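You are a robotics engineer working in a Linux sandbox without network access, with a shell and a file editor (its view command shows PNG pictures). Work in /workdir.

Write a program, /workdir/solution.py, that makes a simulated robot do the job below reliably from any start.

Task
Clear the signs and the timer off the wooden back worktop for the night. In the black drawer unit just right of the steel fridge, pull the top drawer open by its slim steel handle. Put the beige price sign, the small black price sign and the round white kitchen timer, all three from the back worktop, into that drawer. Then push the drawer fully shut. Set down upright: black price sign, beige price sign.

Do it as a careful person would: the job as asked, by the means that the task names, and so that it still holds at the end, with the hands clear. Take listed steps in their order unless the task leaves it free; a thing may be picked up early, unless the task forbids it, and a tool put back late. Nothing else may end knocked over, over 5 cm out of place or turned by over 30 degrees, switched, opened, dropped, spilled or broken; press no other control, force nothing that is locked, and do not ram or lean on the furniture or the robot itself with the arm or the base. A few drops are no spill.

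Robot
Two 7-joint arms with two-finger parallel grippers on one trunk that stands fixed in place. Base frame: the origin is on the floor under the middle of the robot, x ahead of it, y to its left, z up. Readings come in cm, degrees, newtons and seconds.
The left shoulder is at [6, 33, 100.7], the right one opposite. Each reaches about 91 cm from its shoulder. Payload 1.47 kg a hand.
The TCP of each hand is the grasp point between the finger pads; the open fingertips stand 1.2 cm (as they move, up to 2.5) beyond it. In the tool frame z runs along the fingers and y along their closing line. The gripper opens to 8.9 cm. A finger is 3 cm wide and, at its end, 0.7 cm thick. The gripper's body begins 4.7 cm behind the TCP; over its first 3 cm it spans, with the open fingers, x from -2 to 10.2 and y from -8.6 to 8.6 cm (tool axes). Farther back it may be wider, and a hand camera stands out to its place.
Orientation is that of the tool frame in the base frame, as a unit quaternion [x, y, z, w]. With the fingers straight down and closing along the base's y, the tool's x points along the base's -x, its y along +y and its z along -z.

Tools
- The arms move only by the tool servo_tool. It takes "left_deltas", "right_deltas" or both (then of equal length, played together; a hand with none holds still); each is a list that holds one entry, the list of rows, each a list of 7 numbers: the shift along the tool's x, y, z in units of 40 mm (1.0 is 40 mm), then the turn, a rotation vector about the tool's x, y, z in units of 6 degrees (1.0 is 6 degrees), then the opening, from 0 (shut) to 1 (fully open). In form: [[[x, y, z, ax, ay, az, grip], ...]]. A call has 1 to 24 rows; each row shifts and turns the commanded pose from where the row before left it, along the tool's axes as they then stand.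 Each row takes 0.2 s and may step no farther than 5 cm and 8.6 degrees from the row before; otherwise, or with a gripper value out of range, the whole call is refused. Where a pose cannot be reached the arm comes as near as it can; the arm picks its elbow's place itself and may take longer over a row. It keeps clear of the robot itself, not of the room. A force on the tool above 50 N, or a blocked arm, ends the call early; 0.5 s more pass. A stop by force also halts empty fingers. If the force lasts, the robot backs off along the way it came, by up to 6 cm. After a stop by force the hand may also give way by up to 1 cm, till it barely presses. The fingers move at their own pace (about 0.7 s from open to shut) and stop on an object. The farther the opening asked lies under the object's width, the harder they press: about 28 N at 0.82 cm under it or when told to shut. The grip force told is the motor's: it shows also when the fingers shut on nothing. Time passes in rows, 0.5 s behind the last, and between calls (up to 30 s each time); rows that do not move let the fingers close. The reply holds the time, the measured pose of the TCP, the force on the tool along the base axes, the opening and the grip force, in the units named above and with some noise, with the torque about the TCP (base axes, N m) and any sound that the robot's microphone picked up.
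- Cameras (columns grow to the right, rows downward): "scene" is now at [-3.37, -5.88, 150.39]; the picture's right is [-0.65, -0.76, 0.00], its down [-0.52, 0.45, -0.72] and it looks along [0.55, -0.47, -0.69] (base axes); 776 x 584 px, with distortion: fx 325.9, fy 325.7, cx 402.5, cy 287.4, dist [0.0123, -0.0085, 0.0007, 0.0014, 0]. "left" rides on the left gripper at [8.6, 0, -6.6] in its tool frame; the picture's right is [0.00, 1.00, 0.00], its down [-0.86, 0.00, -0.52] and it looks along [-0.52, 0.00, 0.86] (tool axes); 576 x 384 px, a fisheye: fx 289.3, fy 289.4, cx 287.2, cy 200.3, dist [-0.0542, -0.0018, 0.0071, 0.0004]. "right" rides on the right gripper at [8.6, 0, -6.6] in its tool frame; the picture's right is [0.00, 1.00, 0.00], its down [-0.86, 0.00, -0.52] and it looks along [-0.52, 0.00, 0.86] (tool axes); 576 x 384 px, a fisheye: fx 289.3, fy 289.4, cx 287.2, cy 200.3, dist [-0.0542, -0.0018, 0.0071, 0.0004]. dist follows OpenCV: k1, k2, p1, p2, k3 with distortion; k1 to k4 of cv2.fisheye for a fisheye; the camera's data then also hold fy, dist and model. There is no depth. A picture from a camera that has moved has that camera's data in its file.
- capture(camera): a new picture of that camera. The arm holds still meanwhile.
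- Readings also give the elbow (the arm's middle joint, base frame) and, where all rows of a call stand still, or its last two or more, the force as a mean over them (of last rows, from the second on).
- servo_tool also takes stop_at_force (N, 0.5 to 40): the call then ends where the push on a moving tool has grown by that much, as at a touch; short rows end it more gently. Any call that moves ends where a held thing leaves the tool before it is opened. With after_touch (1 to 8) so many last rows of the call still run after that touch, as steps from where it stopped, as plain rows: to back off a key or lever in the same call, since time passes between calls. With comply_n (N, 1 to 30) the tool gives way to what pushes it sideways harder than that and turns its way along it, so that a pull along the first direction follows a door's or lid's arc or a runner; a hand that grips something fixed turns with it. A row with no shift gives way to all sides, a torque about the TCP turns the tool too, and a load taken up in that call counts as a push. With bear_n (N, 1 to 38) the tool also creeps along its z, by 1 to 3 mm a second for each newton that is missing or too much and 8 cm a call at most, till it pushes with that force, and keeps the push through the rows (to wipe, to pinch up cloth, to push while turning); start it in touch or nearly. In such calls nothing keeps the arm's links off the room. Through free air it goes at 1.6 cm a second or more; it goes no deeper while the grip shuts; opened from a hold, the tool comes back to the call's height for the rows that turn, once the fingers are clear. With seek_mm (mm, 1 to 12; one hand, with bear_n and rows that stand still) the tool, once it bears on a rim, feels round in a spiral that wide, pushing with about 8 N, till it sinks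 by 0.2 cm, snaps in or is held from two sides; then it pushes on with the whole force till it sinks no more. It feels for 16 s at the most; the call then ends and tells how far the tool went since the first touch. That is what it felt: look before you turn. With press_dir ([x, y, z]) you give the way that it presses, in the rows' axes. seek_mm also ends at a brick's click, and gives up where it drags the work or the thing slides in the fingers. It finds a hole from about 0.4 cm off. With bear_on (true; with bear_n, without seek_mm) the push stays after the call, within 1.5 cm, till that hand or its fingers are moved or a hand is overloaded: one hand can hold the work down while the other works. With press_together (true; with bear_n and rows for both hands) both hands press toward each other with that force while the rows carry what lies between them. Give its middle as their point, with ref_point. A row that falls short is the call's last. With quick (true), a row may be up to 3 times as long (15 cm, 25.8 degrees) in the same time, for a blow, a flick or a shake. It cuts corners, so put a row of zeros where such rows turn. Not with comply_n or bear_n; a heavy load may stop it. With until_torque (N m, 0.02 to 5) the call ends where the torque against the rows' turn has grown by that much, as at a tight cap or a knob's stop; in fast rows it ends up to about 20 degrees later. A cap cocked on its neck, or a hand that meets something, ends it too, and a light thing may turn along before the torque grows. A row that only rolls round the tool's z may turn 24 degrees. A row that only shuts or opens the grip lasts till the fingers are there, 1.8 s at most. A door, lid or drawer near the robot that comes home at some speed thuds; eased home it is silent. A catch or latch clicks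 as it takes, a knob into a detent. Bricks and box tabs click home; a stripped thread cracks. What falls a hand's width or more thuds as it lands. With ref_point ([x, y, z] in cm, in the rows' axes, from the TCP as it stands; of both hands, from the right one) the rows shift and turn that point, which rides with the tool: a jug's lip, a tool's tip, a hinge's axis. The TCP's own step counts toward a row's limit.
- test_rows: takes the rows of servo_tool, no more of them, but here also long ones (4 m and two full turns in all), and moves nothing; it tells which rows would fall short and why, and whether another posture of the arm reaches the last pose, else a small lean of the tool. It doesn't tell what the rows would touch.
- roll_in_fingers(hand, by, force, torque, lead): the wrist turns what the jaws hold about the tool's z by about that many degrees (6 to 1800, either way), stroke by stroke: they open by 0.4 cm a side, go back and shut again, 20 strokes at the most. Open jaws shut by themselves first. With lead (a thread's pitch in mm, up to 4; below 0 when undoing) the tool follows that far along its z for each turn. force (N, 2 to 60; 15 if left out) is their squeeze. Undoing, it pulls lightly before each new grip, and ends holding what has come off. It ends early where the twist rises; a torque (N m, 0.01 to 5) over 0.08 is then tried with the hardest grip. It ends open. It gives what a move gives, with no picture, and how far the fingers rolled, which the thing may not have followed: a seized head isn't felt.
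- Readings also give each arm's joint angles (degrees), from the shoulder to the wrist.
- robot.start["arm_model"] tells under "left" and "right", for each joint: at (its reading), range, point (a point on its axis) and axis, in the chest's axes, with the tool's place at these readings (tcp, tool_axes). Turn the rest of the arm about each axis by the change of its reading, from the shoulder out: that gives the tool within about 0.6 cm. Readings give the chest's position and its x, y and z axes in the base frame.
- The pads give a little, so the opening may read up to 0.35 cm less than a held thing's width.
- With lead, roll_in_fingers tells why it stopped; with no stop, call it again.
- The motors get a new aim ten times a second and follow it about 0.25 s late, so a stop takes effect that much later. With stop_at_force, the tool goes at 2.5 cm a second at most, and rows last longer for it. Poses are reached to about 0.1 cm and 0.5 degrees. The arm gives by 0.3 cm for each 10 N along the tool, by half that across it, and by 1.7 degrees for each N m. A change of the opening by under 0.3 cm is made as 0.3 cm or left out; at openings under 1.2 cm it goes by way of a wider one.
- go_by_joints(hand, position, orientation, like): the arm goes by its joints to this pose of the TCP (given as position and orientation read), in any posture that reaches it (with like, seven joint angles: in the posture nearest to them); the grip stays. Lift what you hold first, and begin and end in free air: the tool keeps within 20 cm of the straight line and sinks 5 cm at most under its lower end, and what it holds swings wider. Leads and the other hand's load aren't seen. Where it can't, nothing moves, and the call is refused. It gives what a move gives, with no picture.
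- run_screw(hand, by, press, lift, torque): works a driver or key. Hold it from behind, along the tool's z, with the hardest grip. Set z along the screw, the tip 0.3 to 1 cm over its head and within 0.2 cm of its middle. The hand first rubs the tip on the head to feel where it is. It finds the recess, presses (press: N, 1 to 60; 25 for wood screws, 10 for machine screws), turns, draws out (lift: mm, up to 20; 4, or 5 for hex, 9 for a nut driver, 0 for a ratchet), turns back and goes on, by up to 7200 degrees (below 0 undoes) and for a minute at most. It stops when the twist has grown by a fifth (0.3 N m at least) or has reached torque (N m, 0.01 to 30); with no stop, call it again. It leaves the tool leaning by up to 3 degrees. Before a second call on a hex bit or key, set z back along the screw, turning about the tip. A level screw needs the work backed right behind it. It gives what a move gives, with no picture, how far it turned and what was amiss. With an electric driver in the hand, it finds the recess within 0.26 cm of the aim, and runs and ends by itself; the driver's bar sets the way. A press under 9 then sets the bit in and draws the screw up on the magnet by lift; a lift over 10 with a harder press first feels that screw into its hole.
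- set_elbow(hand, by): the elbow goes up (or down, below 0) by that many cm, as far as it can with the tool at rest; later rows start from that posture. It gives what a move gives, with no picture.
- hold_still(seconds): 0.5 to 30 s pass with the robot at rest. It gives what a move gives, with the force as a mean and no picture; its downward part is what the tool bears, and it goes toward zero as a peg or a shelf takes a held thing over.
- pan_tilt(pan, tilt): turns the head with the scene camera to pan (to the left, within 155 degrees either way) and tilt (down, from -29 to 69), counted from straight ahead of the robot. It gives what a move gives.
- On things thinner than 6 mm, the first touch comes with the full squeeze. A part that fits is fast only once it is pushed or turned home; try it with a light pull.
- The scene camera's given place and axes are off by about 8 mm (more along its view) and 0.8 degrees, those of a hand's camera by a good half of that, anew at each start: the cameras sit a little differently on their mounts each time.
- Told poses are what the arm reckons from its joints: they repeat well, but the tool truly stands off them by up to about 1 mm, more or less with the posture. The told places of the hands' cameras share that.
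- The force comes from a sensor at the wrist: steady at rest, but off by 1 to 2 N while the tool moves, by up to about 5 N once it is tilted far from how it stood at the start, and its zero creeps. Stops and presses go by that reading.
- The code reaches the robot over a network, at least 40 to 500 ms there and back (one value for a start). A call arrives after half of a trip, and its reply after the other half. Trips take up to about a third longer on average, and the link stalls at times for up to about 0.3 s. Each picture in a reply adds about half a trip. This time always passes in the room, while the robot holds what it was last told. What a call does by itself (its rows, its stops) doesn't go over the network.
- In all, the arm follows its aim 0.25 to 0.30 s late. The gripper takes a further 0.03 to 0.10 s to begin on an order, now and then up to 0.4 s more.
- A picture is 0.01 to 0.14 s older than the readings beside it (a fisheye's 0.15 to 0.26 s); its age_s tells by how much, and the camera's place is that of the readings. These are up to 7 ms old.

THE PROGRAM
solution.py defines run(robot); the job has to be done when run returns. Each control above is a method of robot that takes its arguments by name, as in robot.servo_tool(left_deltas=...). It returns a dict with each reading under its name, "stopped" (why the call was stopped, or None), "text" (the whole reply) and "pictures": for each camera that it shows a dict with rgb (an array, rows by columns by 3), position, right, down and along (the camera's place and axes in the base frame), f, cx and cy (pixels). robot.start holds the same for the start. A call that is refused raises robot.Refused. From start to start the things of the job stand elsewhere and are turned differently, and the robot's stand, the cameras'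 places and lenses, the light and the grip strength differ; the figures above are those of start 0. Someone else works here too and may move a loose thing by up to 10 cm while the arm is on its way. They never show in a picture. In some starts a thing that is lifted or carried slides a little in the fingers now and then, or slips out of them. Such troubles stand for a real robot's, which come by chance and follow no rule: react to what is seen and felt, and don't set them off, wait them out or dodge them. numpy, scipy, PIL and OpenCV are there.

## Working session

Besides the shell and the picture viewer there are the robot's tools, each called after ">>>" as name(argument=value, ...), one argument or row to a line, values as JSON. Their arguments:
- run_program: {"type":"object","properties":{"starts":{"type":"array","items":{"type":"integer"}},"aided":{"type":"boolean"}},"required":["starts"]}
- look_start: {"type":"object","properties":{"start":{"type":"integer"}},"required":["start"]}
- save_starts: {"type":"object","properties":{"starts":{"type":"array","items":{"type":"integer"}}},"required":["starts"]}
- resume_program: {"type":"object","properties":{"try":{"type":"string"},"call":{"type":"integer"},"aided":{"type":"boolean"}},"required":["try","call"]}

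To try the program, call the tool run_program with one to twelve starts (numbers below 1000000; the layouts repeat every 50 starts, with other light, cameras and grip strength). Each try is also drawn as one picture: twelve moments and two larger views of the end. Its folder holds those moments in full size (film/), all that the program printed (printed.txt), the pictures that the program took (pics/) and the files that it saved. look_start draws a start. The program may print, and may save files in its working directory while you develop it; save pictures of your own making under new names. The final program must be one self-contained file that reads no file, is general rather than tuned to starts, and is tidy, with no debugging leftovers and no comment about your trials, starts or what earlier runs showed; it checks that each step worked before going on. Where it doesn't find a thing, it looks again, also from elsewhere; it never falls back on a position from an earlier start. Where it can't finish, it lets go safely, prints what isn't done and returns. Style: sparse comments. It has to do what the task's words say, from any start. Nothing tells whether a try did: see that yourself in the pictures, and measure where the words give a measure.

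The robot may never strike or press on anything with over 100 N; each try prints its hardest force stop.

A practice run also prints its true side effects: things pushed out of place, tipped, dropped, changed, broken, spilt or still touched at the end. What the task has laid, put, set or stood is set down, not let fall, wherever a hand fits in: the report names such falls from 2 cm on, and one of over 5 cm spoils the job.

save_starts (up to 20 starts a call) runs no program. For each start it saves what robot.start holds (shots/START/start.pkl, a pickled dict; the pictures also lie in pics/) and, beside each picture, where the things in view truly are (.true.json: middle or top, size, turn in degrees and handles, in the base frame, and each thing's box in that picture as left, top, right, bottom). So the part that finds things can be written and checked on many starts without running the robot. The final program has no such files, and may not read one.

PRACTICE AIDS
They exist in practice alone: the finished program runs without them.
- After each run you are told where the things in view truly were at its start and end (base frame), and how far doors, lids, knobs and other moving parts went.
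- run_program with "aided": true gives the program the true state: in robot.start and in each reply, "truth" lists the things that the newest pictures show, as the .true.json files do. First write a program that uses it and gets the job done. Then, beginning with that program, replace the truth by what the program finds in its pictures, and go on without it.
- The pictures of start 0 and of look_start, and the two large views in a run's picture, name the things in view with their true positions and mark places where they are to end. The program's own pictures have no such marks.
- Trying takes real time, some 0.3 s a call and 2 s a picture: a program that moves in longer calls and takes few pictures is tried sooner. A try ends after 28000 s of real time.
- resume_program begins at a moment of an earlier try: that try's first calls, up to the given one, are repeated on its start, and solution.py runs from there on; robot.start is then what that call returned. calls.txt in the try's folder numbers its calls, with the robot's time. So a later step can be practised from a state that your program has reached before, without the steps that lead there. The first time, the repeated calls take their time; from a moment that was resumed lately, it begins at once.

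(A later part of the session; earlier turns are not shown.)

```bash
cd /workdir; sed -n 340,429p src/a_geom.py; echo ------; sed -n 1,92p src/b_plan.py
```

```text
        return q, (error < 0.1) & np.all((q > JOINT_LOW - 3) & (q < JOINT_HIGH + 3), 1)

    def follow(self, ways, q):
        """Joint paths along rows of poses, starting near q, and whether they hold."""
        q, good = self.solve(ways[:, 0], q, 35)
        path = [q]
        for i in range(1, ways.shape[1]):
            q = q.copy()
            q[good], reached = self.solve(ways[good, i], q[good])
            good[good] = reached
            good &= np.abs(q - path[-1]).max(1) < 35
            path.append(q)
        return np.stack(path, 1), good

    def balls(self, q, width):
        links = self.links(q)
        hand = gripper_balls(width)
        arm = apply(links[:, self.link], self.shape[:, None, :3])[:, :, 0]
        centres = np.concatenate([arm, apply(links[:, 7] @ self.zero, hand[:, :3])], 1)
        return centres, np.concatenate([self.shape[:, 3] + ARM_MARGIN, hand[:, 3]])

    def gaps(self, q, width, solids, hand=True):
        """The distance from each solid and, last, from the arm itself."""
        centres, radii = self.balls(q, width)
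        link = np.concatenate([self.link, np.full(len(radii) - len(self.link), 7)])
        moving = (link > 0) & (hand | (link < 7))
        gap = gaps(centres[:, moving], radii[moving], solids)
        big = (link < 7) | (radii > 2.9)
        i, j = np.nonzero((link[None] - link[:, None] >= 3) & (link > 4) & big & big[:, None])
        own = np.linalg.norm(centres[:, i] - centres[:, j], axis=2) - radii[i] - radii[j] + ARM_MARGIN
        gap[:, -1] = np.minimum(gap[:, -1], 4 * own.min(1))
        return gap

    def clearance(self, q, width, solids, hand=True):
        return self.gaps(q, width, solids, hand).min(1)

    def solids(self, q, width):
        centres, radii = self.balls(q, width)
        return [Solid((0, 0, 0, 0, -r, r), pose(c), r) for c, r in zip(centres[0], radii) if r > 0.9]


def joint_distance(a, b):
    return np.linalg.norm((a - b) * JOINT_LEVER, axis=-1)


def awkwardness(q):
    near_limit = np.maximum(12 - np.minimum(q - JOINT_LOW, JOINT_HIGH - q), 0)
    return (np.abs(q[..., 2]) + np.abs(q[..., 4])) / 90 + near_limit.sum(-1) / 8


def tightness(gap):
    return np.where(gap < 0, np.inf, 1.5 * np.maximum(1.6 - gap, 0) ** 2)


def route(start, goal, free, rng, rounds=16):
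    """A short chain of straight joint moves on which free(q) holds, or None."""
    def open_between(a, b):
        passable = np.ones(len(a), bool)
        for spacing in (25.0, 7.0, 1.8):
            edges = np.nonzero(passable)[0]
            if len(edges):
                counts = np.ceil(joint_distance(a[edges], b[edges]) / spacing).astype(int) + 1
                edge = np.repeat(edges, counts)
                part = np.concatenate([np.arange(1, n + 1) / n for n in counts])[:, None]
                passable[edge[~free(a[edge] + part * (b[edge] - a[edge]))]] = False
        return passable

    def length(chain):
        return joint_distance(np.array(chain[1:]), np.array(chain[:-1])).sum()

    if open_between(start[None], goal[None])[0]:
        return [start, goal]
    trees = [[start]], [[goal]]
    for attempt in range(rounds):
        side = attempt % 2
        own, other = (np.array([chain[-1] for chain in trees[k]]) for k in (side, 1 - side))
        parent = rng.integers(len(own), size=150) * (rng.random(150) < 0.6)
        noise = rng.normal(size=(150, 7)) * 18 * rng.uniform(0.2, 1.2 + 0.15 * attempt, (150, 1))
        new = own[parent] + rng.uniform(0, 0.6, (150, 7)) * (other[0] - own[parent]) + noise
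        new = np.clip(new, JOINT_LOW, JOINT_HIGH)
        keep = np.nonzero(free(new))[0][:50]
        keep = keep[open_between(own[parent[keep]], new[keep])]
        grown = [trees[side][parent[k]] + [new[k]] for k in keep]
        trees[side].extend(grown)
        nearest = joint_distance(new[keep, None], other).argmin(1)
        i, j = np.unique([np.tile(np.arange(len(keep)), 2), np.append(nearest, 0 * nearest)], axis=1)
        chains = [grown[i[k]] + trees[1 - side][j[k]][::-1] for k in np.nonzero(open_between(new[keep[i]], other[j]))[0]]
        if chains:
            return min(chains, key=length)[::1 - 2 * side]
    return None
------


Grasp = namedtuple('Grasp', 'hand way path opening closing spans seat hold cost')
Carry = namedtuple('Carry', 'way end cost')
Touch = namedtuple('Touch', 'hand way path cost')
# How far its crest has sunk, in foot depths, when a fallen sign tips onto its foot.
SINK = {ON_BACK: 0.3, ON_FACE: 0.72}
RIGHTING_FORCE = {ON_BACK: 9, ON_FACE: 4}


def placed(p):
    """Poses from rows of x, y, z, yaw, rock and roll."""
    p = np.asarray(p, float)
    return pose(p[..., :3]) @ turn('z', p[..., 3]) @ turn('x', p[..., 4]) @ turn('y', p[..., 5])


def placement(T):
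    return np.concatenate([T[:3, 3], Rotation.from_matrix(T[:3, :3]).as_euler('ZXY', degrees=True)])


def sweep(keys, counts):
    legs = [np.linspace(a, b, n + 1, axis=1)[:, 1:] for a, b, n in zip(keys, keys[1:], counts)]
    return np.concatenate([keys[0][:, None]] + legs, 1)


def cheapest(cost, count):
    order = np.argsort(cost, kind='stable')[:count]
    return order[np.isfinite(cost[order])]


def postures(arm, ways, opening, solids, seeds=5):
    """Joint paths along the ways: the way that each follows, the paths, their costs."""
    index = np.nonzero(arm.within_reach(ways).all(1))[0]
    if not len(index):
        return index, np.zeros((0, ways.shape[1], 7)), np.zeros(0)
    q = arm.seeds(ways[index, 0], 3 * seeds)[:, ::3].reshape(-1, 7)
    index = np.repeat(index, seeds)
    path, good = arm.follow(ways[index], q)
    return index[good], path[good], path_cost(arm, path[good], opening, solids)


def path_cost(arm, path, opening, solids):
    gap = arm.clearance(path.reshape(-1, 7), opening, solids, hand=False)
    return tightness(gap.reshape(path.shape[:2]).min(1)) + awkwardness(path).max(1)


def sign_pinches(name, T, twists, rocks, arm):
    """Pinches on the plate's faces: the sign's and the tool's poses and the opening, stage by stage.

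    Where the arm cannot line up with the plate, the closing fingers twist the sign
    on the worktop or rock it over the edge of its foot, and the hand goes with it.
    """
    width, length, depth, lean = STANDS[name]
    along, down, slant, flip, twist, rock = grid(
        np.linspace(-1, 1, 5) * (width / 2 - 1), np.linspace(0.3, 0.38 * length, 4), np.arange(-75, 76, 12.5), (0, 180), twists, rocks)
    on_plate = shift(along, 0, length - down) @ turn('y', 180 + slant) @ turn('z', flip)
    x, z = grid(np.linspace(-1.2, 1.2, 5), np.linspace(-1.0, 2.2, 5))
    pad = apply(on_plate, stack(x, 0, z))
    cover = ((np.abs(pad[..., 0]) < width / 2) & (pad[..., 2] < length)).mean(1)
    hold = turn('x', -lean) @ on_plate
    part, heel = np.linspace(0, 1, 7)[:, None], depth * (rock < 0)
    stages = T @ shift(along, 1) @ turn('z', part * twist) @ shift(-along, heel - 1)
    stages = np.swapaxes(stages @ turn('x', part * rock) @ shift(y=-heel), 0, 1)
    off_middle = np.abs(along) / width * 2
    cost = (slant / 55) ** 2 + 0.6 * off_middle ** 2 + 2 * np.maximum(0.75 - cover, 0) + 0.8 * (down.max() - down)
    cost += np.hypot(twist, rock) / 7 + (twist / 22) ** 2 * off_middle
    keep = (cover > 0.55) & arm.within_reach(stages[:, -1] @ hold)
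    stages, hold, cost, along = stages[keep], hold[keep], cost[keep], along[keep]

    plates = stages @ turn('x', -lean)
    edge = (plates @ shift(along, 0, length)[:, None])[..., :3, 3]
    tools = pose(edge - edge[:, -1:]) @ (stages[:, -1] @ hold)[:, None]
    plates = inverse(tools) @ plates
    x, z = grid((-1.9, 0, 1.9), np.arange(-3.0, 2.6, 0.5))
    normal, origin = plates[..., None, :3, 1], plates[..., None, :3, 3]
    y = ((normal * (origin - stack(x, 0, z))).sum(-1)) / normal[..., 1]
    hit = (stack(x, y, z) - origin) @ plates[..., :3, :3]
    between = (np.abs(hit[..., 0]) < width / 2 + 0.3) & (hit[..., 2] < length + 0.3)
    low, high = np.where(between, y, 9).min(-1), np.where(between, y, -9).max(-1)
    cost[(high < low).any(1)] = np.inf
    return stages, tools @ shift(y=(low + high) / 2), high - low + 0.6, cost


def timer_pinches(T):
    attitude, T = attitude_of(TIMER, T)
    headings = np.arange(0, 360, 10) if attitude == UPRIGHT else np.add(*grid((0, 90, 180, 270), (-12, 0, 12)))
    heading, slant, back, height = grid(headings, np.arange(-70, 71, 10), (0, 0.6, 1.2), (2.3, 2.8, 3.3))
    tools = T @ shift(z=height) @ turn('z', heading) @ turn('y', 180 + slant) @ shift(z=-back)
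    cost = (slant / 55) ** 2 + 0.5 * back + 0.5 * np.abs(height - 2.8)
    tools = np.repeat(tools[:, None], 3, 1)
    return np.broadcast_to(T, tools.shape), tools, np.full(tools.shape[:2], 7.0), cost
```

```bash
cd /workdir; cat src/c_vision.py src/d_body.py
```

```text
DIRECTIONS = 16
CELL = 4
SPACING = 1.2
# Views of the counter: target, heading, pitch, distance.
SURVEY = [((0, 0, 78), 0, 35, 36), ((14, 18, 93), -20, 45, 38), ((26, 12, 93), 10, 65, 36), ((18, 8, 93), 40, 35, 40),
          ((18, -8, 93), -35, 35, 40), ((18, -22, 93), 15, 40, 38), ((20, -26, 93), -55, 42, 36)]
# A sign's card: half its width, the heights of its lower edge, its upper edge and its headline.
CARDS = {BEIGE: (6.0, 0.1, 8.3, 6.7), BLACK: (3.7, 0.3, 5.7, 3.3)}
# The evidence that a thing needs to count as found.
CONVINCING = {BEIGE: 170, BLACK: 115, TIMER: 130, MUG: 200, JUG: 170}
# Radius and height along the side; arcs, counted from the viewer; radius and height along the handle.
ROUND_THINGS = {
    TIMER: ([(3.0, 0.2), (3.2, 3.5), (3.1, 5.2)], [(3.0, 0.1, -80, 80), (3.1, 3.5, -70, 70), (2.8, 5.8, 100, 260)], []),
    MUG: ([(3.7, 0.5), (3.9, 9.2)], [(3.7, 0.3, -80, 80), (3.8, 9.5, 0, 360)], [(4.2, 8.5), (6.3, 8.3), (7.5, 6.5), (7.2, 4), (4.2, 1.7)]),
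    JUG: ([(3.1, 0.3), (3.7, 3.5), (3.3, 7), (2.8, 8.3), (2.9, 10)], [(3.0, 0.4, -70, 70), (2.9, 10.1, 0, 360)], [(3.2, 9), (5.5, 9), (6.8, 7), (6.3, 4.5), (4, 2.8)]),
}


def find_edges(rgb):
    """For each direction, the thin, sharp edges that run that way; soft shadows and highlights are left out."""
    logs = np.log(rgb.astype(np.float32) + 24)
    grey = logs.mean(2, keepdims=True)
    channels = np.concatenate([grey, cv2.GaussianBlur(logs - grey, (0, 0), 0.7)], 2)
    y, x = np.mgrid[-6:7, -6:7]
    strengths, edges = [], []
    for angle in np.arange(DIRECTIONS) * np.pi / DIRECTIONS:
        c, s = np.cos(angle), np.sin(angle)
        along, across = x * c + y * s, y * c - x * s
        kernel = across * np.exp(-across ** 2 / 1.8 - along ** 2 / 16)
        strength = np.sqrt(cv2.transform(cv2.filter2D(channels, -1, 2 * kernel / np.abs(kernel).sum()) ** 2, np.ones((1, 4))))
        far, near, other_near, other_far = (
            cv2.warpAffine(strength, np.array([(1, 0, -s * d), (0, 1, c * d)]), grey.shape[1::-1]) for d in (-3, -1, 1, 3))
        grain = cv2.medianBlur(np.minimum(strength * 2000, 255).astype(np.uint8), 29) / 2000
        ridge = strength - 1.1 * np.minimum(far, other_far)
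        edges.append((strength >= np.maximum(near, other_near)) & (ridge > 0.004 + 2.2 * np.minimum(grain, 0.04)))
        strengths.append(strength)
    return np.array(edges) & (np.array(strengths) > 0.75 * np.max(strengths, 0))


class Picture:
    """The edges that a camera sees, and how far it sees before the robot or the furniture is in the way."""

    def __init__(self, data, mount):
        axes = np.transpose([data['right'], data['down'], data['along']])
        self.camera = pose(data['position'], Rotation.from_matrix(axes).as_matrix())
        self.mount = mount
        self.rgb, self.f, self.middle = data['rgb'], data['f'], np.array([data['cx'], data['cy']])
        self.size = np.array(self.rgb.shape[1::-1])
        self.misses = np.array([cv2.distanceTransform((~edges).astype(np.uint8), cv2.DIST_L2, 3) * 4
                                for edges in find_edges(self.rgb)]).clip(0, 255).astype(np.uint8)
        angle, k = np.arccos(np.linspace(0, 1 - 1e-9, 4097)), data['dist']
        if data['model'] == 'fisheye':
            radius = angle * np.polyval([k[3], k[2], k[1], k[0], 1], angle ** 2)
        else:
            tangent = np.tan(np.minimum(angle, 1.1))
            radius = tangent * np.polyval([k[4], k[1], k[0], 1], tangent ** 2)
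        self.scale = (self.f * np.where(angle < 1.1, radius / np.sin(angle), 9)).astype(np.float32)
        cells = np.stack(np.meshgrid(*(np.arange(0, n, CELL) + CELL / 2 for n in self.size)), -1) - self.middle
        lean = np.interp(np.linalg.norm(cells, axis=2) / self.f, radius[angle < 1.1][::-1], angle[angle < 1.1][::-1])
        self.rays = np.dstack([unit(cells) * np.sin(lean)[..., None], np.cos(lean)]) @ self.camera[:3, :3].T
        self.depth = np.where(lean < 1.06, np.inf, 0)
        self.depth[[0, -1]] = self.depth[:, [0, -1]] = 0

    def hide_behind_balls(self, centres, radii):
        for centre, r in zip(apply(inverse(self.mount), centres) - self.camera[:3, 3], radii):
            if centre @ centre > (r + 1) ** 2:
                along = self.rays @ centre
                self.depth = np.minimum(self.depth, np.where(along > np.sqrt(centre @ centre - r * r), along - r, np.inf))

    def without(self, solids, grown=0.0, behind=2.5):
        """The same picture, blind to what lies this far behind the solids."""
        picture = copy.copy(self)
        for solid in solids:
            view = inverse(solid.frame) @ self.mount
            faces = np.multiply.outer((-1, 1), solid.half + (solid.rim, solid.rim, 0) + grown) - (view @ self.camera)[:3, 3]
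            ends = faces[:, None, None] / (self.rays @ view[:3, :3].T + 1e-9)
            near, far = ends.min(0).max(-1), ends.max(0).min(-1)
            picture.depth = np.minimum(picture.depth, np.where((0 < near) & (near < far), near + behind, np.inf))
        return picture

    def seen_from(self, poses):
        """The camera's place in each of these frames."""
        return apply(inverse(poses), (self.mount @ self.camera)[None, :3, 3])[:, 0]

    def project(self, poses, points):
        """Columns, rows and distances of the points of things at these poses."""
        view = (inverse(self.mount @ self.camera) @ poses).astype(np.float32)
        x, y, z = (view[:, i, :3] @ points.T.astype(np.float32) + view[:, i, 3:] for i in range(3))
        distance = np.sqrt(x * x + y * y + z * z)
        scale = self.scale[(np.maximum(z, 0) / distance * 4096).astype(np.int32)] / distance
        return x * scale + np.float32(self.middle[0]), y * scale + np.float32(self.middle[1]), distance

    def support(self, poses, outline, tolerance):
        """How much of the outline is in view, and how much of that lies on edges, within the tolerance."""
        (u, u2), (v, v2), (distance, _) = (np.split(a, 2, 1) for a in self.project(poses, np.concatenate(outline.swapaxes(0, 1))))
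        du, dv = u2 - u, v2 - v
        u, v = (np.clip((a + b + 1) / 2, 0, n - 1).astype(np.int32) for a, b, n in zip((u, v), (u2, v2), self.size))
        direction = np.rint(np.arctan2(dv, du) * (DIRECTIONS / np.pi)).astype(np.int32) % DIRECTIONS
        seen = np.sqrt(du * du + dv * dv) * (distance < self.depth[v // CELL, u // CELL])
        spread = (4 * tolerance * self.f / distance) ** 2 + 16
        match = np.exp(-0.5 * self.misses[direction, v, u].astype(np.float32) ** 2 / spread)
        return seen, match


def dashes(points, length):
    """The line through the points, cut into short pieces."""
    pieces = []
        cuts = np.linspace(a, b, 1 + max(1, round(np.linalg.norm(np.subtract(a, b)) / length)))
        pieces.append(np.stack([cuts[:-1], cuts[1:]], 1))
    return np.concatenate(pieces)


def arc(radius, z, start=0, end=360, length=1.0):
    angle = np.radians(np.linspace(start, end, 1 + round(np.radians(end - start) * radius / length)))
    return dashes(stack(radius * np.cos(angle), radius * np.sin(angle), z), 2 * length)


class Outline:
    """Edges to look for, and the share of them that a wrong place matches by chance."""

    def __init__(self, pieces, chance=0.32):
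        self.edges, self.chance = np.concatenate(pieces), chance

    def fit(self, picture, poses, tolerance):
        """Pixels of the outline in view, and how many of them lie on edges."""
        seen, match = picture.support(poses, self.edges, tolerance)
        return seen.sum(1), (seen * match).sum(1)

    def evidence(self, pictures, poses, tolerance):
        total = np.zeros(len(poses))
        for part in np.array_split(np.arange(len(poses)), 1 + len(poses) * len(self.edges) // 50000):
            for picture in pictures:
                seen, matched = self.fit(picture, poses[part], tolerance)
                total[part] += matched ** 2 / (seen + 1) - self.chance ** 2 * seen
        return total

    def share(self, pictures, T, tolerance):
        seen, matched = np.sum([self.fit(picture, T[None], tolerance) for picture in pictures], 0)[:, 0]
        return matched / (seen + 1)

    def lacking(self, picture, T, pixels, share):
        """Whether so many pixels should be in view at this pose, but less than this share is there."""
        seen, matched = self.fit(picture, shift(*grid(*[np.linspace(-0.5, 0.5, 5)] * 2)) @ T, 0.12)
        return seen.min() > pixels and (matched / seen).max() < share


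class RoundOutline(Outline):
    """A round body, which looks alike from all sides, perhaps with a handle."""

    def __init__(self, side, arcs, handle):
        super().__init__([dashes([(0, sign * r, z) for r, z in side], 1.0) for sign in (-1, 1)] + [arc(*a) for a in arcs])
        self.handle = handle and Outline([dashes([(r, 0, z) for r, z in handle], 1.0)])

    def fit(self, picture, poses, tolerance):
        x, y, _ = picture.seen_from(poses).T
        body = super().fit(picture, poses @ turn('z', np.degrees(np.arctan2(y, x))), tolerance)
        return np.add(body, self.handle.fit(picture, poses, tolerance)) if self.handle else body


class CardOutline(Outline):
    """A sign's card, with a headline on its front; an edge that runs on past the corners belongs to something else."""

    def __init__(self, name):
        half, low, high, headline = CARDS[name]
        self.plate = turn('x', -STANDS[name][3])
        corners = stack((-half, half, half, -half), 0, (low, low, high, high))
        lines = list(zip(corners, np.roll(corners, -1, 0))) + [stack((-0.75 * half, 0.75 * half), 0, headline)]
        cuts = (np.append(np.arange(8), (-2.7, -1.7, 8.7, 9.7))[:, None] + (0, 1)) / 8
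        super().__init__([apply(self.plate, a + cuts[..., None] * (b - a)) for a, b in lines])
        self.top = Outline([dashes(apply(self.plate, corners[2:]), 0.7)])

    def fit(self, picture, poses, tolerance):
        seen, match = (a.reshape(len(poses), 5, -1) for a in picture.support(poses, self.edges, tolerance))
        matched = seen * match
        runs_on = matched[..., 8:].sum(2) / (seen[..., 8:].sum(2) + 3)
        facing = -unit(picture.seen_from(poses @ self.plate))[:, 1]
        weight = np.column_stack([np.ones((len(poses), 4)), facing > 0.1]) * np.minimum(0.4 + 2 * np.abs(facing), 1)[:, None]
        return (seen[..., :8].sum(2) * weight).sum(1), (matched[..., :8].sum(2) * (1 - runs_on) * weight).sum(1)


def handle_edges(out, height):
    bar = [[(-out + 0.4 * side, y, height + 0.4 * side) for y in (-10, 10)] for side in (-1, 1)]
    posts = [[(x - out, y, height) for x in (1, 4)] for y in (-8.5, -7.5, 7.5, 8.5)]
    return [dashes(line, 2) for line in bar + posts]


def counter_edges():
    lines = [[(0, -76.5, z), (0, 90, z)] for z in (88, WORKTOP)]
    lines += [[(4, y, 16), (4, y, 85)] for y in (-75.8, -24.2, 24.4)]
    lines += [[(2, 84, 5), (2, 84, 84), (2, 27, 84), (2, 27, 4), (2, 84, 4)], [(4, -75, 15), (4, 24, 15)],
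              [(4.7, -37.9, 135), (4.7, -37.9, 93), (58, -37.9, 93), (58, -37.6, 135)], [(1.3, -37.8, 103), (1.3, -37.8, 135)],
              [(7, 90, 98.2), (7, 43.8, 98.2), (30, 43.8, 98.2)], [(61, -37, WORKTOP), (61, 22, WORKTOP)]]
    return [dashes(line, 4) for line in lines] + [e for k in (1, 2, 3) for e in handle_edges(0, HANDLE_HEIGHT - 14.6 * k)]


def finger_edges():
    pad = OPEN / 2
    edge = dashes([(-1.42, pad, -1.9), (-1.42, pad, 1.2), (1.46, pad, 1.2), (1.5, 5.16, 1.2), (1.5, 5.3, -1.7)], 0.4)
    screw = apply(shift(1.5, 5.47, -3.3) @ turn('y', 90), arc(0.48, 0, length=0.35))
    return [part * (1, side, 1) for part in (edge, screw) for side in (-1, 1)]


OUTLINES = {**{name: CardOutline(name) for name in CARDS}, **{name: RoundOutline(*ROUND_THINGS[name]) for name in ROUND_THINGS}}
COUNTER, FINGERS = Outline(counter_edges(), 0.5), Outline(finger_edges())
HANDLE = Outline(handle_edges(0, HANDLE_HEIGHT))


def search(score, rows, step, tolerance, finest, count=160):
    """The best of the rows after climbing from the good ones in ever finer steps, and its score."""
    step = np.array(step, float)
    moves = stack(*grid(*[(0, -1, 1) if s else (0,) for s in step]))
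    values = score(rows, tolerance)
    for _ in range(8):
        order = np.argsort(-values)
        unlike = np.unique(np.round(rows[order] / np.where(step, 1.5 * step, 1)), axis=0, return_index=True)[1]
        rows = rows[order[np.sort(unlike)[:count]]]
        step, tolerance, count = 0.6 * step, max(0.7 * tolerance, finest), max(count // 2, 3)
        trials = rows[:, None] + moves * step
        values = score(trials.reshape(-1, len(step)), tolerance).reshape(len(rows), -1)
        rows, values = trials[np.arange(len(rows)), values.argmax(1)], values.max(1)
    return rows[values.argmax()], values.max()


def camera_offset(picture, tool):
    """How far a hand camera sits off its told place, judged by where it sees the open fingers."""
    def score(rows, tolerance):
        poses = pose(-rows @ (picture.mount @ picture.camera)[:3, :3].T) @ tool
        return FINGERS.evidence([picture], poses, tolerance) - 12 * (rows ** 2).sum(1)

    return search(score, stack(*grid(*[np.linspace(-1.5, 1.5, 11)] * 3)), (0.3, 0.3, 0.3), 0.15, 0.02, 60)[0]


def fit_counter(pictures, rows, step, tolerance, finest):
    """The pose of the pictures' frame in the counter's, and the share of the counter's edges that this explains."""
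    row, _ = search(lambda r, t: COUNTER.evidence(pictures, inverse(level(r)), t), rows, step, tolerance, finest)
    return level(row), COUNTER.share(pictures, inverse(level(row)), 1.0)


def locate(name, pictures, places, attitude):
    """The evidence for the pose near one of the places, rows of x, y and z, that fits the pictures best, and that pose."""
    lying = resting(name, attitude)
    lying = shift(y=-middle(name, lying)[1]) @ lying
    turns = {BEIGE: 40, BLACK: 30, TIMER: 1 if attitude == UPRIGHT else 16}.get(name, 8)
    index, yaw = grid(np.arange(len(places)), np.arange(turns) * 360 / turns)
    rows, allowed = stack(places[index, 0], places[index, 1], yaw, places[index, 2]), cKDTree(places)

    def score(rows, tolerance):
        evidence = OUTLINES[name].evidence(pictures, level(rows, rows[:, 3]) @ lying, tolerance)
        return np.where(allowed.query(rows[:, [0, 1, 3]])[0] < 0.8 * SPACING, evidence, -np.inf)

    row, value = search(score, rows, (SPACING, SPACING, 360 / turns % 360, 0), 0.5, 0.15, 200)
    return value, level(row, row[3]) @ lying


class Body:
    """The robot, seen from the counter's frame."""

    def __init__(self, robot):
        self.robot, self.reading = robot, robot.start
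        self.arms = {hand: Arm(robot.start, hand) for hand in HANDS}
        self.opening = dict.fromkeys(HANDS, OPEN)
        self.rng = np.random.default_rng(1)
        self.set_mount(np.eye(4))

    def set_mount(self, mount):
        self.mount = mount
        for arm in self.arms.values():
            arm.mount = mount

    def tool(self, hand):
        R = Rotation.from_quat(self.reading[hand + '_orientation']).as_matrix()
        return self.mount @ pose(self.reading[hand + '_position'], R)

    def joints(self, hand):
        return np.array(self.reading[hand + '_joint angles'], float)

    def width(self, hand):
        return self.reading[hand + '_grip_width']

    def force(self, hand):
        return self.mount[:3, :3] @ self.reading[hand + '_wrist_force']

    def servo(self, hand, rows, **options):
        """Rows of shift, turn and opening; False if something stopped the arm."""
        self.opening[hand] = rows[-1][6]
        rows = np.array(rows) / (4, 4, 4, 6, 6, 6, OPEN)
        self.reading = self.robot.servo_tool(**{hand + '_deltas': [rows.tolist()]}, **options)
        return not self.reading['stopped']

    def move(self, hand, way, step=2.5, openings=None, **options):
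        """Along straight lines through the poses; False if something stopped the arm."""
        rows, now, opening = [], self.tool(hand), self.opening[hand]
        way = np.reshape(way, (-1, 4, 4))
        for target, wanted in zip(way, [opening] * len(way) if openings is None else openings):
            distance, angle = apart(now, target)
            count = max(1, int(np.ceil(max(distance / step, angle / 6.5) - 0.01)))
            spin = rotation_vector(inverse(now) @ target) / count
            R, each = now[:3, :3], (target - now)[:3, 3] / count
            for between in np.linspace(opening, wanted, count + 1)[1:]:
                rows.append([*(each @ R), *spin, between])
                R = R @ Rotation.from_rotvec(spin, degrees=True).as_matrix()
            now, opening = target, wanted
        parts = np.array_split(np.array(rows), int(np.ceil(len(rows) / 24)))
        return all(self.servo(hand, part, **options) for part in parts)

    def arrived(self, hand, T):
        distance, angle = apart(self.tool(hand), T)
        return distance < 1.0 and angle < 5

    def grip(self, hand, opening):
        self.servo(hand, [[0] * 6 + [opening]])
        return self.width(hand)

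    def bearing(self, hand, direction, force, zero):
        """Options that keep the tool pushing that way with this force over the sensor's zero."""
        return {'bear_n': force + max(-float(zero @ direction), 0),
                'press_dir': (np.array(direction) @ self.tool(hand)[:3, :3]).tolist()}

    def press(self, hand, direction, force, seconds, zero=np.zeros(3)):
        """Creep that way till the tool bears with this force; gives the push."""
        rows = [[0] * 6 + [self.opening[hand]]] * round(seconds * 5)
        self.servo(hand, rows, **self.bearing(hand, direction, force, zero))
        return (zero - self.force(hand)) @ direction

    def travel(self, hand, goal, solids):
        """By the joints through free air; False if no way is found."""
        for _ in range(3):
            chain = self.joint_route(hand, goal, solids)
            if not chain:
                return False
            if all(self.swing(hand, a, b) for a, b in zip(chain, chain[1:])):
                return True
        return False

    def joint_route(self, hand, goal, solids):
        arm, opening = self.arms[hand], self.opening[hand]
        ends = np.array([self.joints(hand), goal])
        at_ends = arm.gaps(ends, opening, solids)

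        def free(q):
            needed = (at_ends - 0.3 + 0.05 * margin * joint_distance(q[:, None], ends)[..., None]).min(1)
            return np.all(arm.gaps(q, opening, solids) > np.minimum(needed, margin), 1)

        for margin in (2.4, 1.0, 0.2):
            chain = at_ends[1].min() > -0.3 and route(*ends, free, self.rng)
            if chain:
                return chain
        return None

    def swing(self, hand, a, b):
        """One straight move of the joints, in parts that the robot takes as asked; False if the arm does not get there."""
        arm, q = self.arms[hand], np.linspace(a, b, 15)
        tools = inverse(self.mount) @ arm.tool(q)
        places, heights = tools[:, :3, 3], apply(arm.links(q)[:, 1:], arm.points[:, None])[..., 0, 2]
        bulge = np.linalg.norm(places - np.linspace(places[0], places[-1], 15), axis=1).max()
        low = places[[0, -1], 2].min()
        sag = (heights[0] - heights).max() + low - places[0, 2]
        if bulge < 13 and places[:, 2].min() > low - 3 and sag < 5 and np.abs(a - b).max() < 150:
            try:
                self.reading = self.robot.go_by_joints(
                    hand=hand, position=places[-1].tolist(), like=b.tolist(),
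                    orientation=Rotation.from_matrix(tools[-1, :3, :3]).as_quat().tolist())
                wanted, got = arm.balls(np.array([b, self.joints(hand)]), 0)[0]
                return not self.reading['stopped'] and np.abs(wanted - got).max() < 4
            except self.robot.Refused:
                if joint_distance(a, b) < 25:
                    return self.move(hand, self.mount @ tools[2::3])
        return self.swing(hand, a, (a + b) / 2) and self.swing(hand, (a + b) / 2, b)
```

```bash
cd /workdir; cat src/e_watch.py
```

```text
class Room:
    """What stands where, and the arms' ways through it."""

    def __init__(self, robot):
        self.body = Body(robot)
        self.arms = self.body.arms
        self.things = {}
        self.unsure = True
        self.out = self.wide = 0.0
        self.rests = {}
        self.parked = set()

    def fixtures(self):
        return [Solid(r) for r in FURNITURE] + [Solid(r, self.body.mount) for r in [PLATE] + MAST]

    def room(self, hand):
        other = OTHER[hand]
        q = self.body.joints(other) if other in self.parked else self.rests[other]
        return self.fixtures() + self.arms[other].solids(q, OPEN)

    def others(self, name=None):
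        return [s for key, T in self.things.items() if key != name for s in thing_solids(key, T)]

    def counter(self):
        """While a thing is not accounted for, the whole worktop counts as taken."""
        return supports(self.out) + drawer_solids(self.out) + self.others() + [Solid(CLUTTER)] * self.unsure

    def set_out(self, out):
        for name, T in self.things.items():
            if in_drawer(T):
                self.things[name] = shift(self.out - out) @ T
        self.out = out

    def plan_rests(self):
        x, y = grid(np.linspace(PLATE[0], PLATE[1], 16), np.linspace(PLATE[2], PLATE[3], 47))
        plate = apply(self.body.mount, stack(x, y, 0))
        self.wide = min(29.0, 2.0 - plate[np.abs(plate[:, 1]) < 26, 0].max(initial=-99))
        solids = self.fixtures() + supports(self.wide) + drawer_solids(self.wide) + [Solid(CLUTTER)]
        self.rests = {hand: rest_posture(self.arms[hand], self.arms[OTHER[hand]], solids) for hand in HANDS}

    def travel(self, hand, q):
        other = OTHER[hand]
        arm = self.arms[other].solids(self.body.joints(other), self.body.opening[other])
        return self.body.travel(hand, q, self.fixtures() + arm + self.counter())

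    def park(self, hand):
        if hand not in self.parked and self.travel(hand, self.rests[hand]):
            self.parked.add(hand)
        return hand in self.parked

    def go(self, hand, q, opening):
        """Put the other arm to rest and this one into the posture; False if no way leads there."""
        if not (self.park(OTHER[hand]) or self.park(hand) and self.park(OTHER[hand])):
            raise Failure('the idle arm finds no way to its rest')
        self.parked.discard(hand)
        if opening < self.body.opening[hand] - 0.1:
            self.body.grip(hand, opening)
        if not self.travel(hand, q):
            return False
        if opening > self.body.opening[hand] + 0.1:
            self.body.grip(hand, opening)
        return True


class Watcher(Room):
    """Keeps the room up to date from the cameras."""

    def __init__(self, robot):
        super().__init__(robot)
        self.offsets = {hand: [] for hand in HANDS}

    def picture(self, camera, data=None):
        body = self.body
        picture = Picture(data or body.robot.capture(camera=camera)['pictures'][camera], body.mount)
        if camera in HANDS:
            offsets = self.offsets[camera]
            if len(offsets) < 5 and body.width(camera) > OPEN - 0.15:
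                offsets.append(camera_offset(picture, body.tool(camera)))
            picture.camera = picture.camera @ pose(np.median(offsets or [np.zeros(3)], 0))
        for hand, arm in self.arms.items():
            centres, radii = arm.balls(body.joints(hand), OPEN)
            gripper, count = gripper_balls(body.width(hand)), len(arm.link)
            centres = np.vstack([centres[0, :count], apply(body.tool(hand), gripper[:, :3])])
            picture.hide_behind_balls(centres, np.append(radii[:count] - 1, gripper[:, 3] - 0.2))
        return picture

    def look(self, target, distance, wish):
        """A list of one picture of the target, or of none if no camera gets there."""
        rooms = {hand: self.room(hand) + self.counter() for hand in HANDS}
        now = {hand: self.body.joints(hand) for hand in HANDS}
        for hand, q in plan_views(self.arms, target, distance, wish, rooms, now):
            if self.go(hand, q, OPEN):
                return [self.picture(hand)]
        return []

    def look_along(self, target, heading, pitch, distance):
        wanted = (turn('z', heading) @ turn('y', pitch))[:3, 0]
        return self.look(target, distance, lambda directions: (angle_between(directions, wanted) / 15) ** 2)

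    def look_round(self, swing):
        views = SURVEY + [((-self.out / 3, y, 80), -4 * y, 65, 34) for y in (-10, 10) if self.out > 15]
        return [picture for target, heading, pitch, distance in views
                for picture in self.look_along(target, heading + swing, pitch, distance)]

    def look_closely(self, name, former):
        """From where the thing is in plain view, and from another side than before."""
        T, solids = self.things[name], self.fixtures() + [Solid(WORKTOP_SLAB)] + drawer_solids(self.out) + self.others(name)
        target, points = middle(name, T), apply(T, thing_balls(name)[::3, :3])

        def wish(directions):
            sight = points - np.arange(2, 22, 1.2)[:, None, None, None] * directions[:, None]
            hidden = gaps(sight.reshape(-1, 1, 3), np.array([0.3]), solids).min(1).reshape(sight.shape[:3]).min(0) < 0
            cost = 12 * hidden.mean(1) + (angle_between(directions, BELOW) / 25 - 1.6) ** 2
            for picture in former:
                cost += np.maximum(45 - angle_between(directions, -unit(picture.seen_from(pose(target)[None])[0])), 0) / 4
            if name in STANDS:
                cost += 12 * np.maximum(0.55 - np.abs(directions @ (T @ OUTLINES[name].plate)[:3, 1]), 0)
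            return cost

        return self.look(target, 24, wish)

    def masked(self, picture, name):
        """The picture without what the furniture and the other things hide."""
        solids = [Solid(r) for r in FURNITURE[5:12] + [WORKTOP_SLAB]] + drawer_solids(self.out)[:4]
        return picture.without(solids).without(self.others(name), 0.3, -99)

    def sight(self, name, pictures, attitudes, centre=np.zeros(3), radius=np.inf):
        """For each attitude the evidence and the pose that fit best, the best of them first."""
        places = np.vstack([stack(*grid(np.arange(2.4, 50, SPACING), np.arange(-37, 41, SPACING)), WORKTOP),
                            stack(*grid(np.arange(7.5 - self.out, 3, SPACING), np.arange(-19, 20, SPACING)), DRAWER_FLOOR)])
        room = gaps(places[:, None] + (0, 0, 3), np.zeros(1), self.fixtures() + self.others(name)).min(1)
        places = places[(room > 1.5) & (np.linalg.norm((places - centre)[:, :2], axis=1) < radius)]
        if not len(places):
            return [(0, self.things[name])]
        pictures = [self.masked(picture, name) for picture in pictures]
        return sorted((locate(name, pictures, places, attitude) for attitude in attitudes), key=lambda s: -s[0])

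    def find_counter(self):
        pictures = [self.picture(camera, data) for camera, data in self.body.robot.start['pictures'].items()]
        rows = stack(*grid(np.arange(-85, -25, 5), np.arange(-60, 71, 5), np.arange(-90, 91, 3)))
        for pan, needed in ((None, 0.69), (0, 0.69), (-50, 0.69), (50, 0.6)):
            if pan is not None:
                self.body.robot.pan_tilt(pan=pan, tilt=35)
                pictures.append(self.picture('scene'))
            mount, share = fit_counter(pictures, rows, (5, 5, 3), 3.0, 1.0)
            if share > needed:
                return self.body.set_mount(mount)
        raise Failure('the counter is not in sight')

    def survey(self):
        """Find the counter, then settle its place and find what stands on it from closer by."""
        self.find_counter()
        self.plan_rests()
        pictures = self.look_round(0)
        rows = stack(*grid(*[np.linspace(-3, 3, 5)] * 2, np.linspace(-2, 2, 5)))
        correction, share = fit_counter([p.without([Solid(WORKTOP_SLAB)]) for p in pictures], rows, (1.5, 1.5, 1), 1.5, 0.25)
        if share < 0.55:
            raise Failure('the counter is not where it seemed to be')
        self.body.set_mount(correction @ self.body.mount)
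        self.plan_rests()
        for picture in pictures:
            picture.mount = self.body.mount
        self.measure_drawer(pictures)
        evidence = {}
        for name in (MUG, JUG, TIMER, BEIGE, BLACK):
            evidence[name], self.things[name] = self.sight(name, pictures, [UPRIGHT])[0]
        for name in evidence:
            if evidence[name] < 1.2 * CONVINCING[name]:
                self.find(name)
        self.unsure = False

    def measure_drawer(self, pictures=()):
        outs = np.arange(-1, 36, 0.1)
        for heading, pitch in ((0, 55), (-35, 45), (35, 45)):
            pictures = list(pictures) or self.look_along((-self.out, 0, HANDLE_HEIGHT), heading, pitch, 30)
            evidence = HANDLE.evidence([p.without([Solid(WORKTOP_SLAB)]) for p in pictures], shift(-outs), 0.15)
            if evidence.max() > 120:
                return self.set_out(max(outs[evidence.argmax()], 0))
            pictures = ()
        raise Failure("the drawer's handle is not in sight")

    def confirm(self, name):
        """Look at the thing's place till pictures from several sides agree on it; gives them, or none."""
        guess, pictures = self.things[name], []
        for count in range(1, 5):
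            pictures += self.look_closely(name, pictures)
            (evidence, T), *rivals = self.sight(name, pictures, ATTITUDES[name], middle(name, guess), 15)
            if attitude_of(name, T)[0] == ON_FACE and T[:3, 0] @ guess[:3, 0] < 0:
                T = turned_round(name, T)
            if evidence > 0.3 * CONVINCING[name] * count:
                self.things[name] = T
            clear = count == 4 or all(evidence > 1.4 * rival for rival, _ in rivals)
            if count > 1 and clear and evidence > CONVINCING[name] * (0.6 + 0.2 * count):
                return pictures
        return []

    def find(self, name):
        """Confirm the thing's place; failing that, look all over for it."""
        unsure, pictures = self.unsure, self.confirm(name)
        for swing in (-25, 25):
            if not pictures:
                self.unsure = True
                _, self.things[name] = self.sight(name, self.look_round(swing), ATTITUDES[name])[0]
                pictures = self.confirm(name)
        self.unsure = unsure
        return pictures

    def strays(self, picture, name):
        """The other things that the picture does not show where they were."""
        return {other for other, T in self.things.items()
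                if other != name and OUTLINES[other].lacking(self.masked(picture, other), T, 170, 0.25)}

    def look_at(self, name):
        pictures = self.find(name)
        if not pictures:
            raise Failure(f'the {name} is not to be found')
        for other in sorted(set.union(*(self.strays(picture, name) for picture in pictures))):
            self.find(other)

    def undisturbed(self, name, hand):
        """Whether the hand that is about to take the thing sees everything still in its place."""
        picture = self.picture(hand)
        outline, pixels, share = (OUTLINES[name].top, 25, 0.78) if name in STANDS else (OUTLINES[name], 100, 0.33)
        return not (outline.lacking(self.masked(picture, name), self.things[name], pixels, share) or self.strays(picture, name))
```

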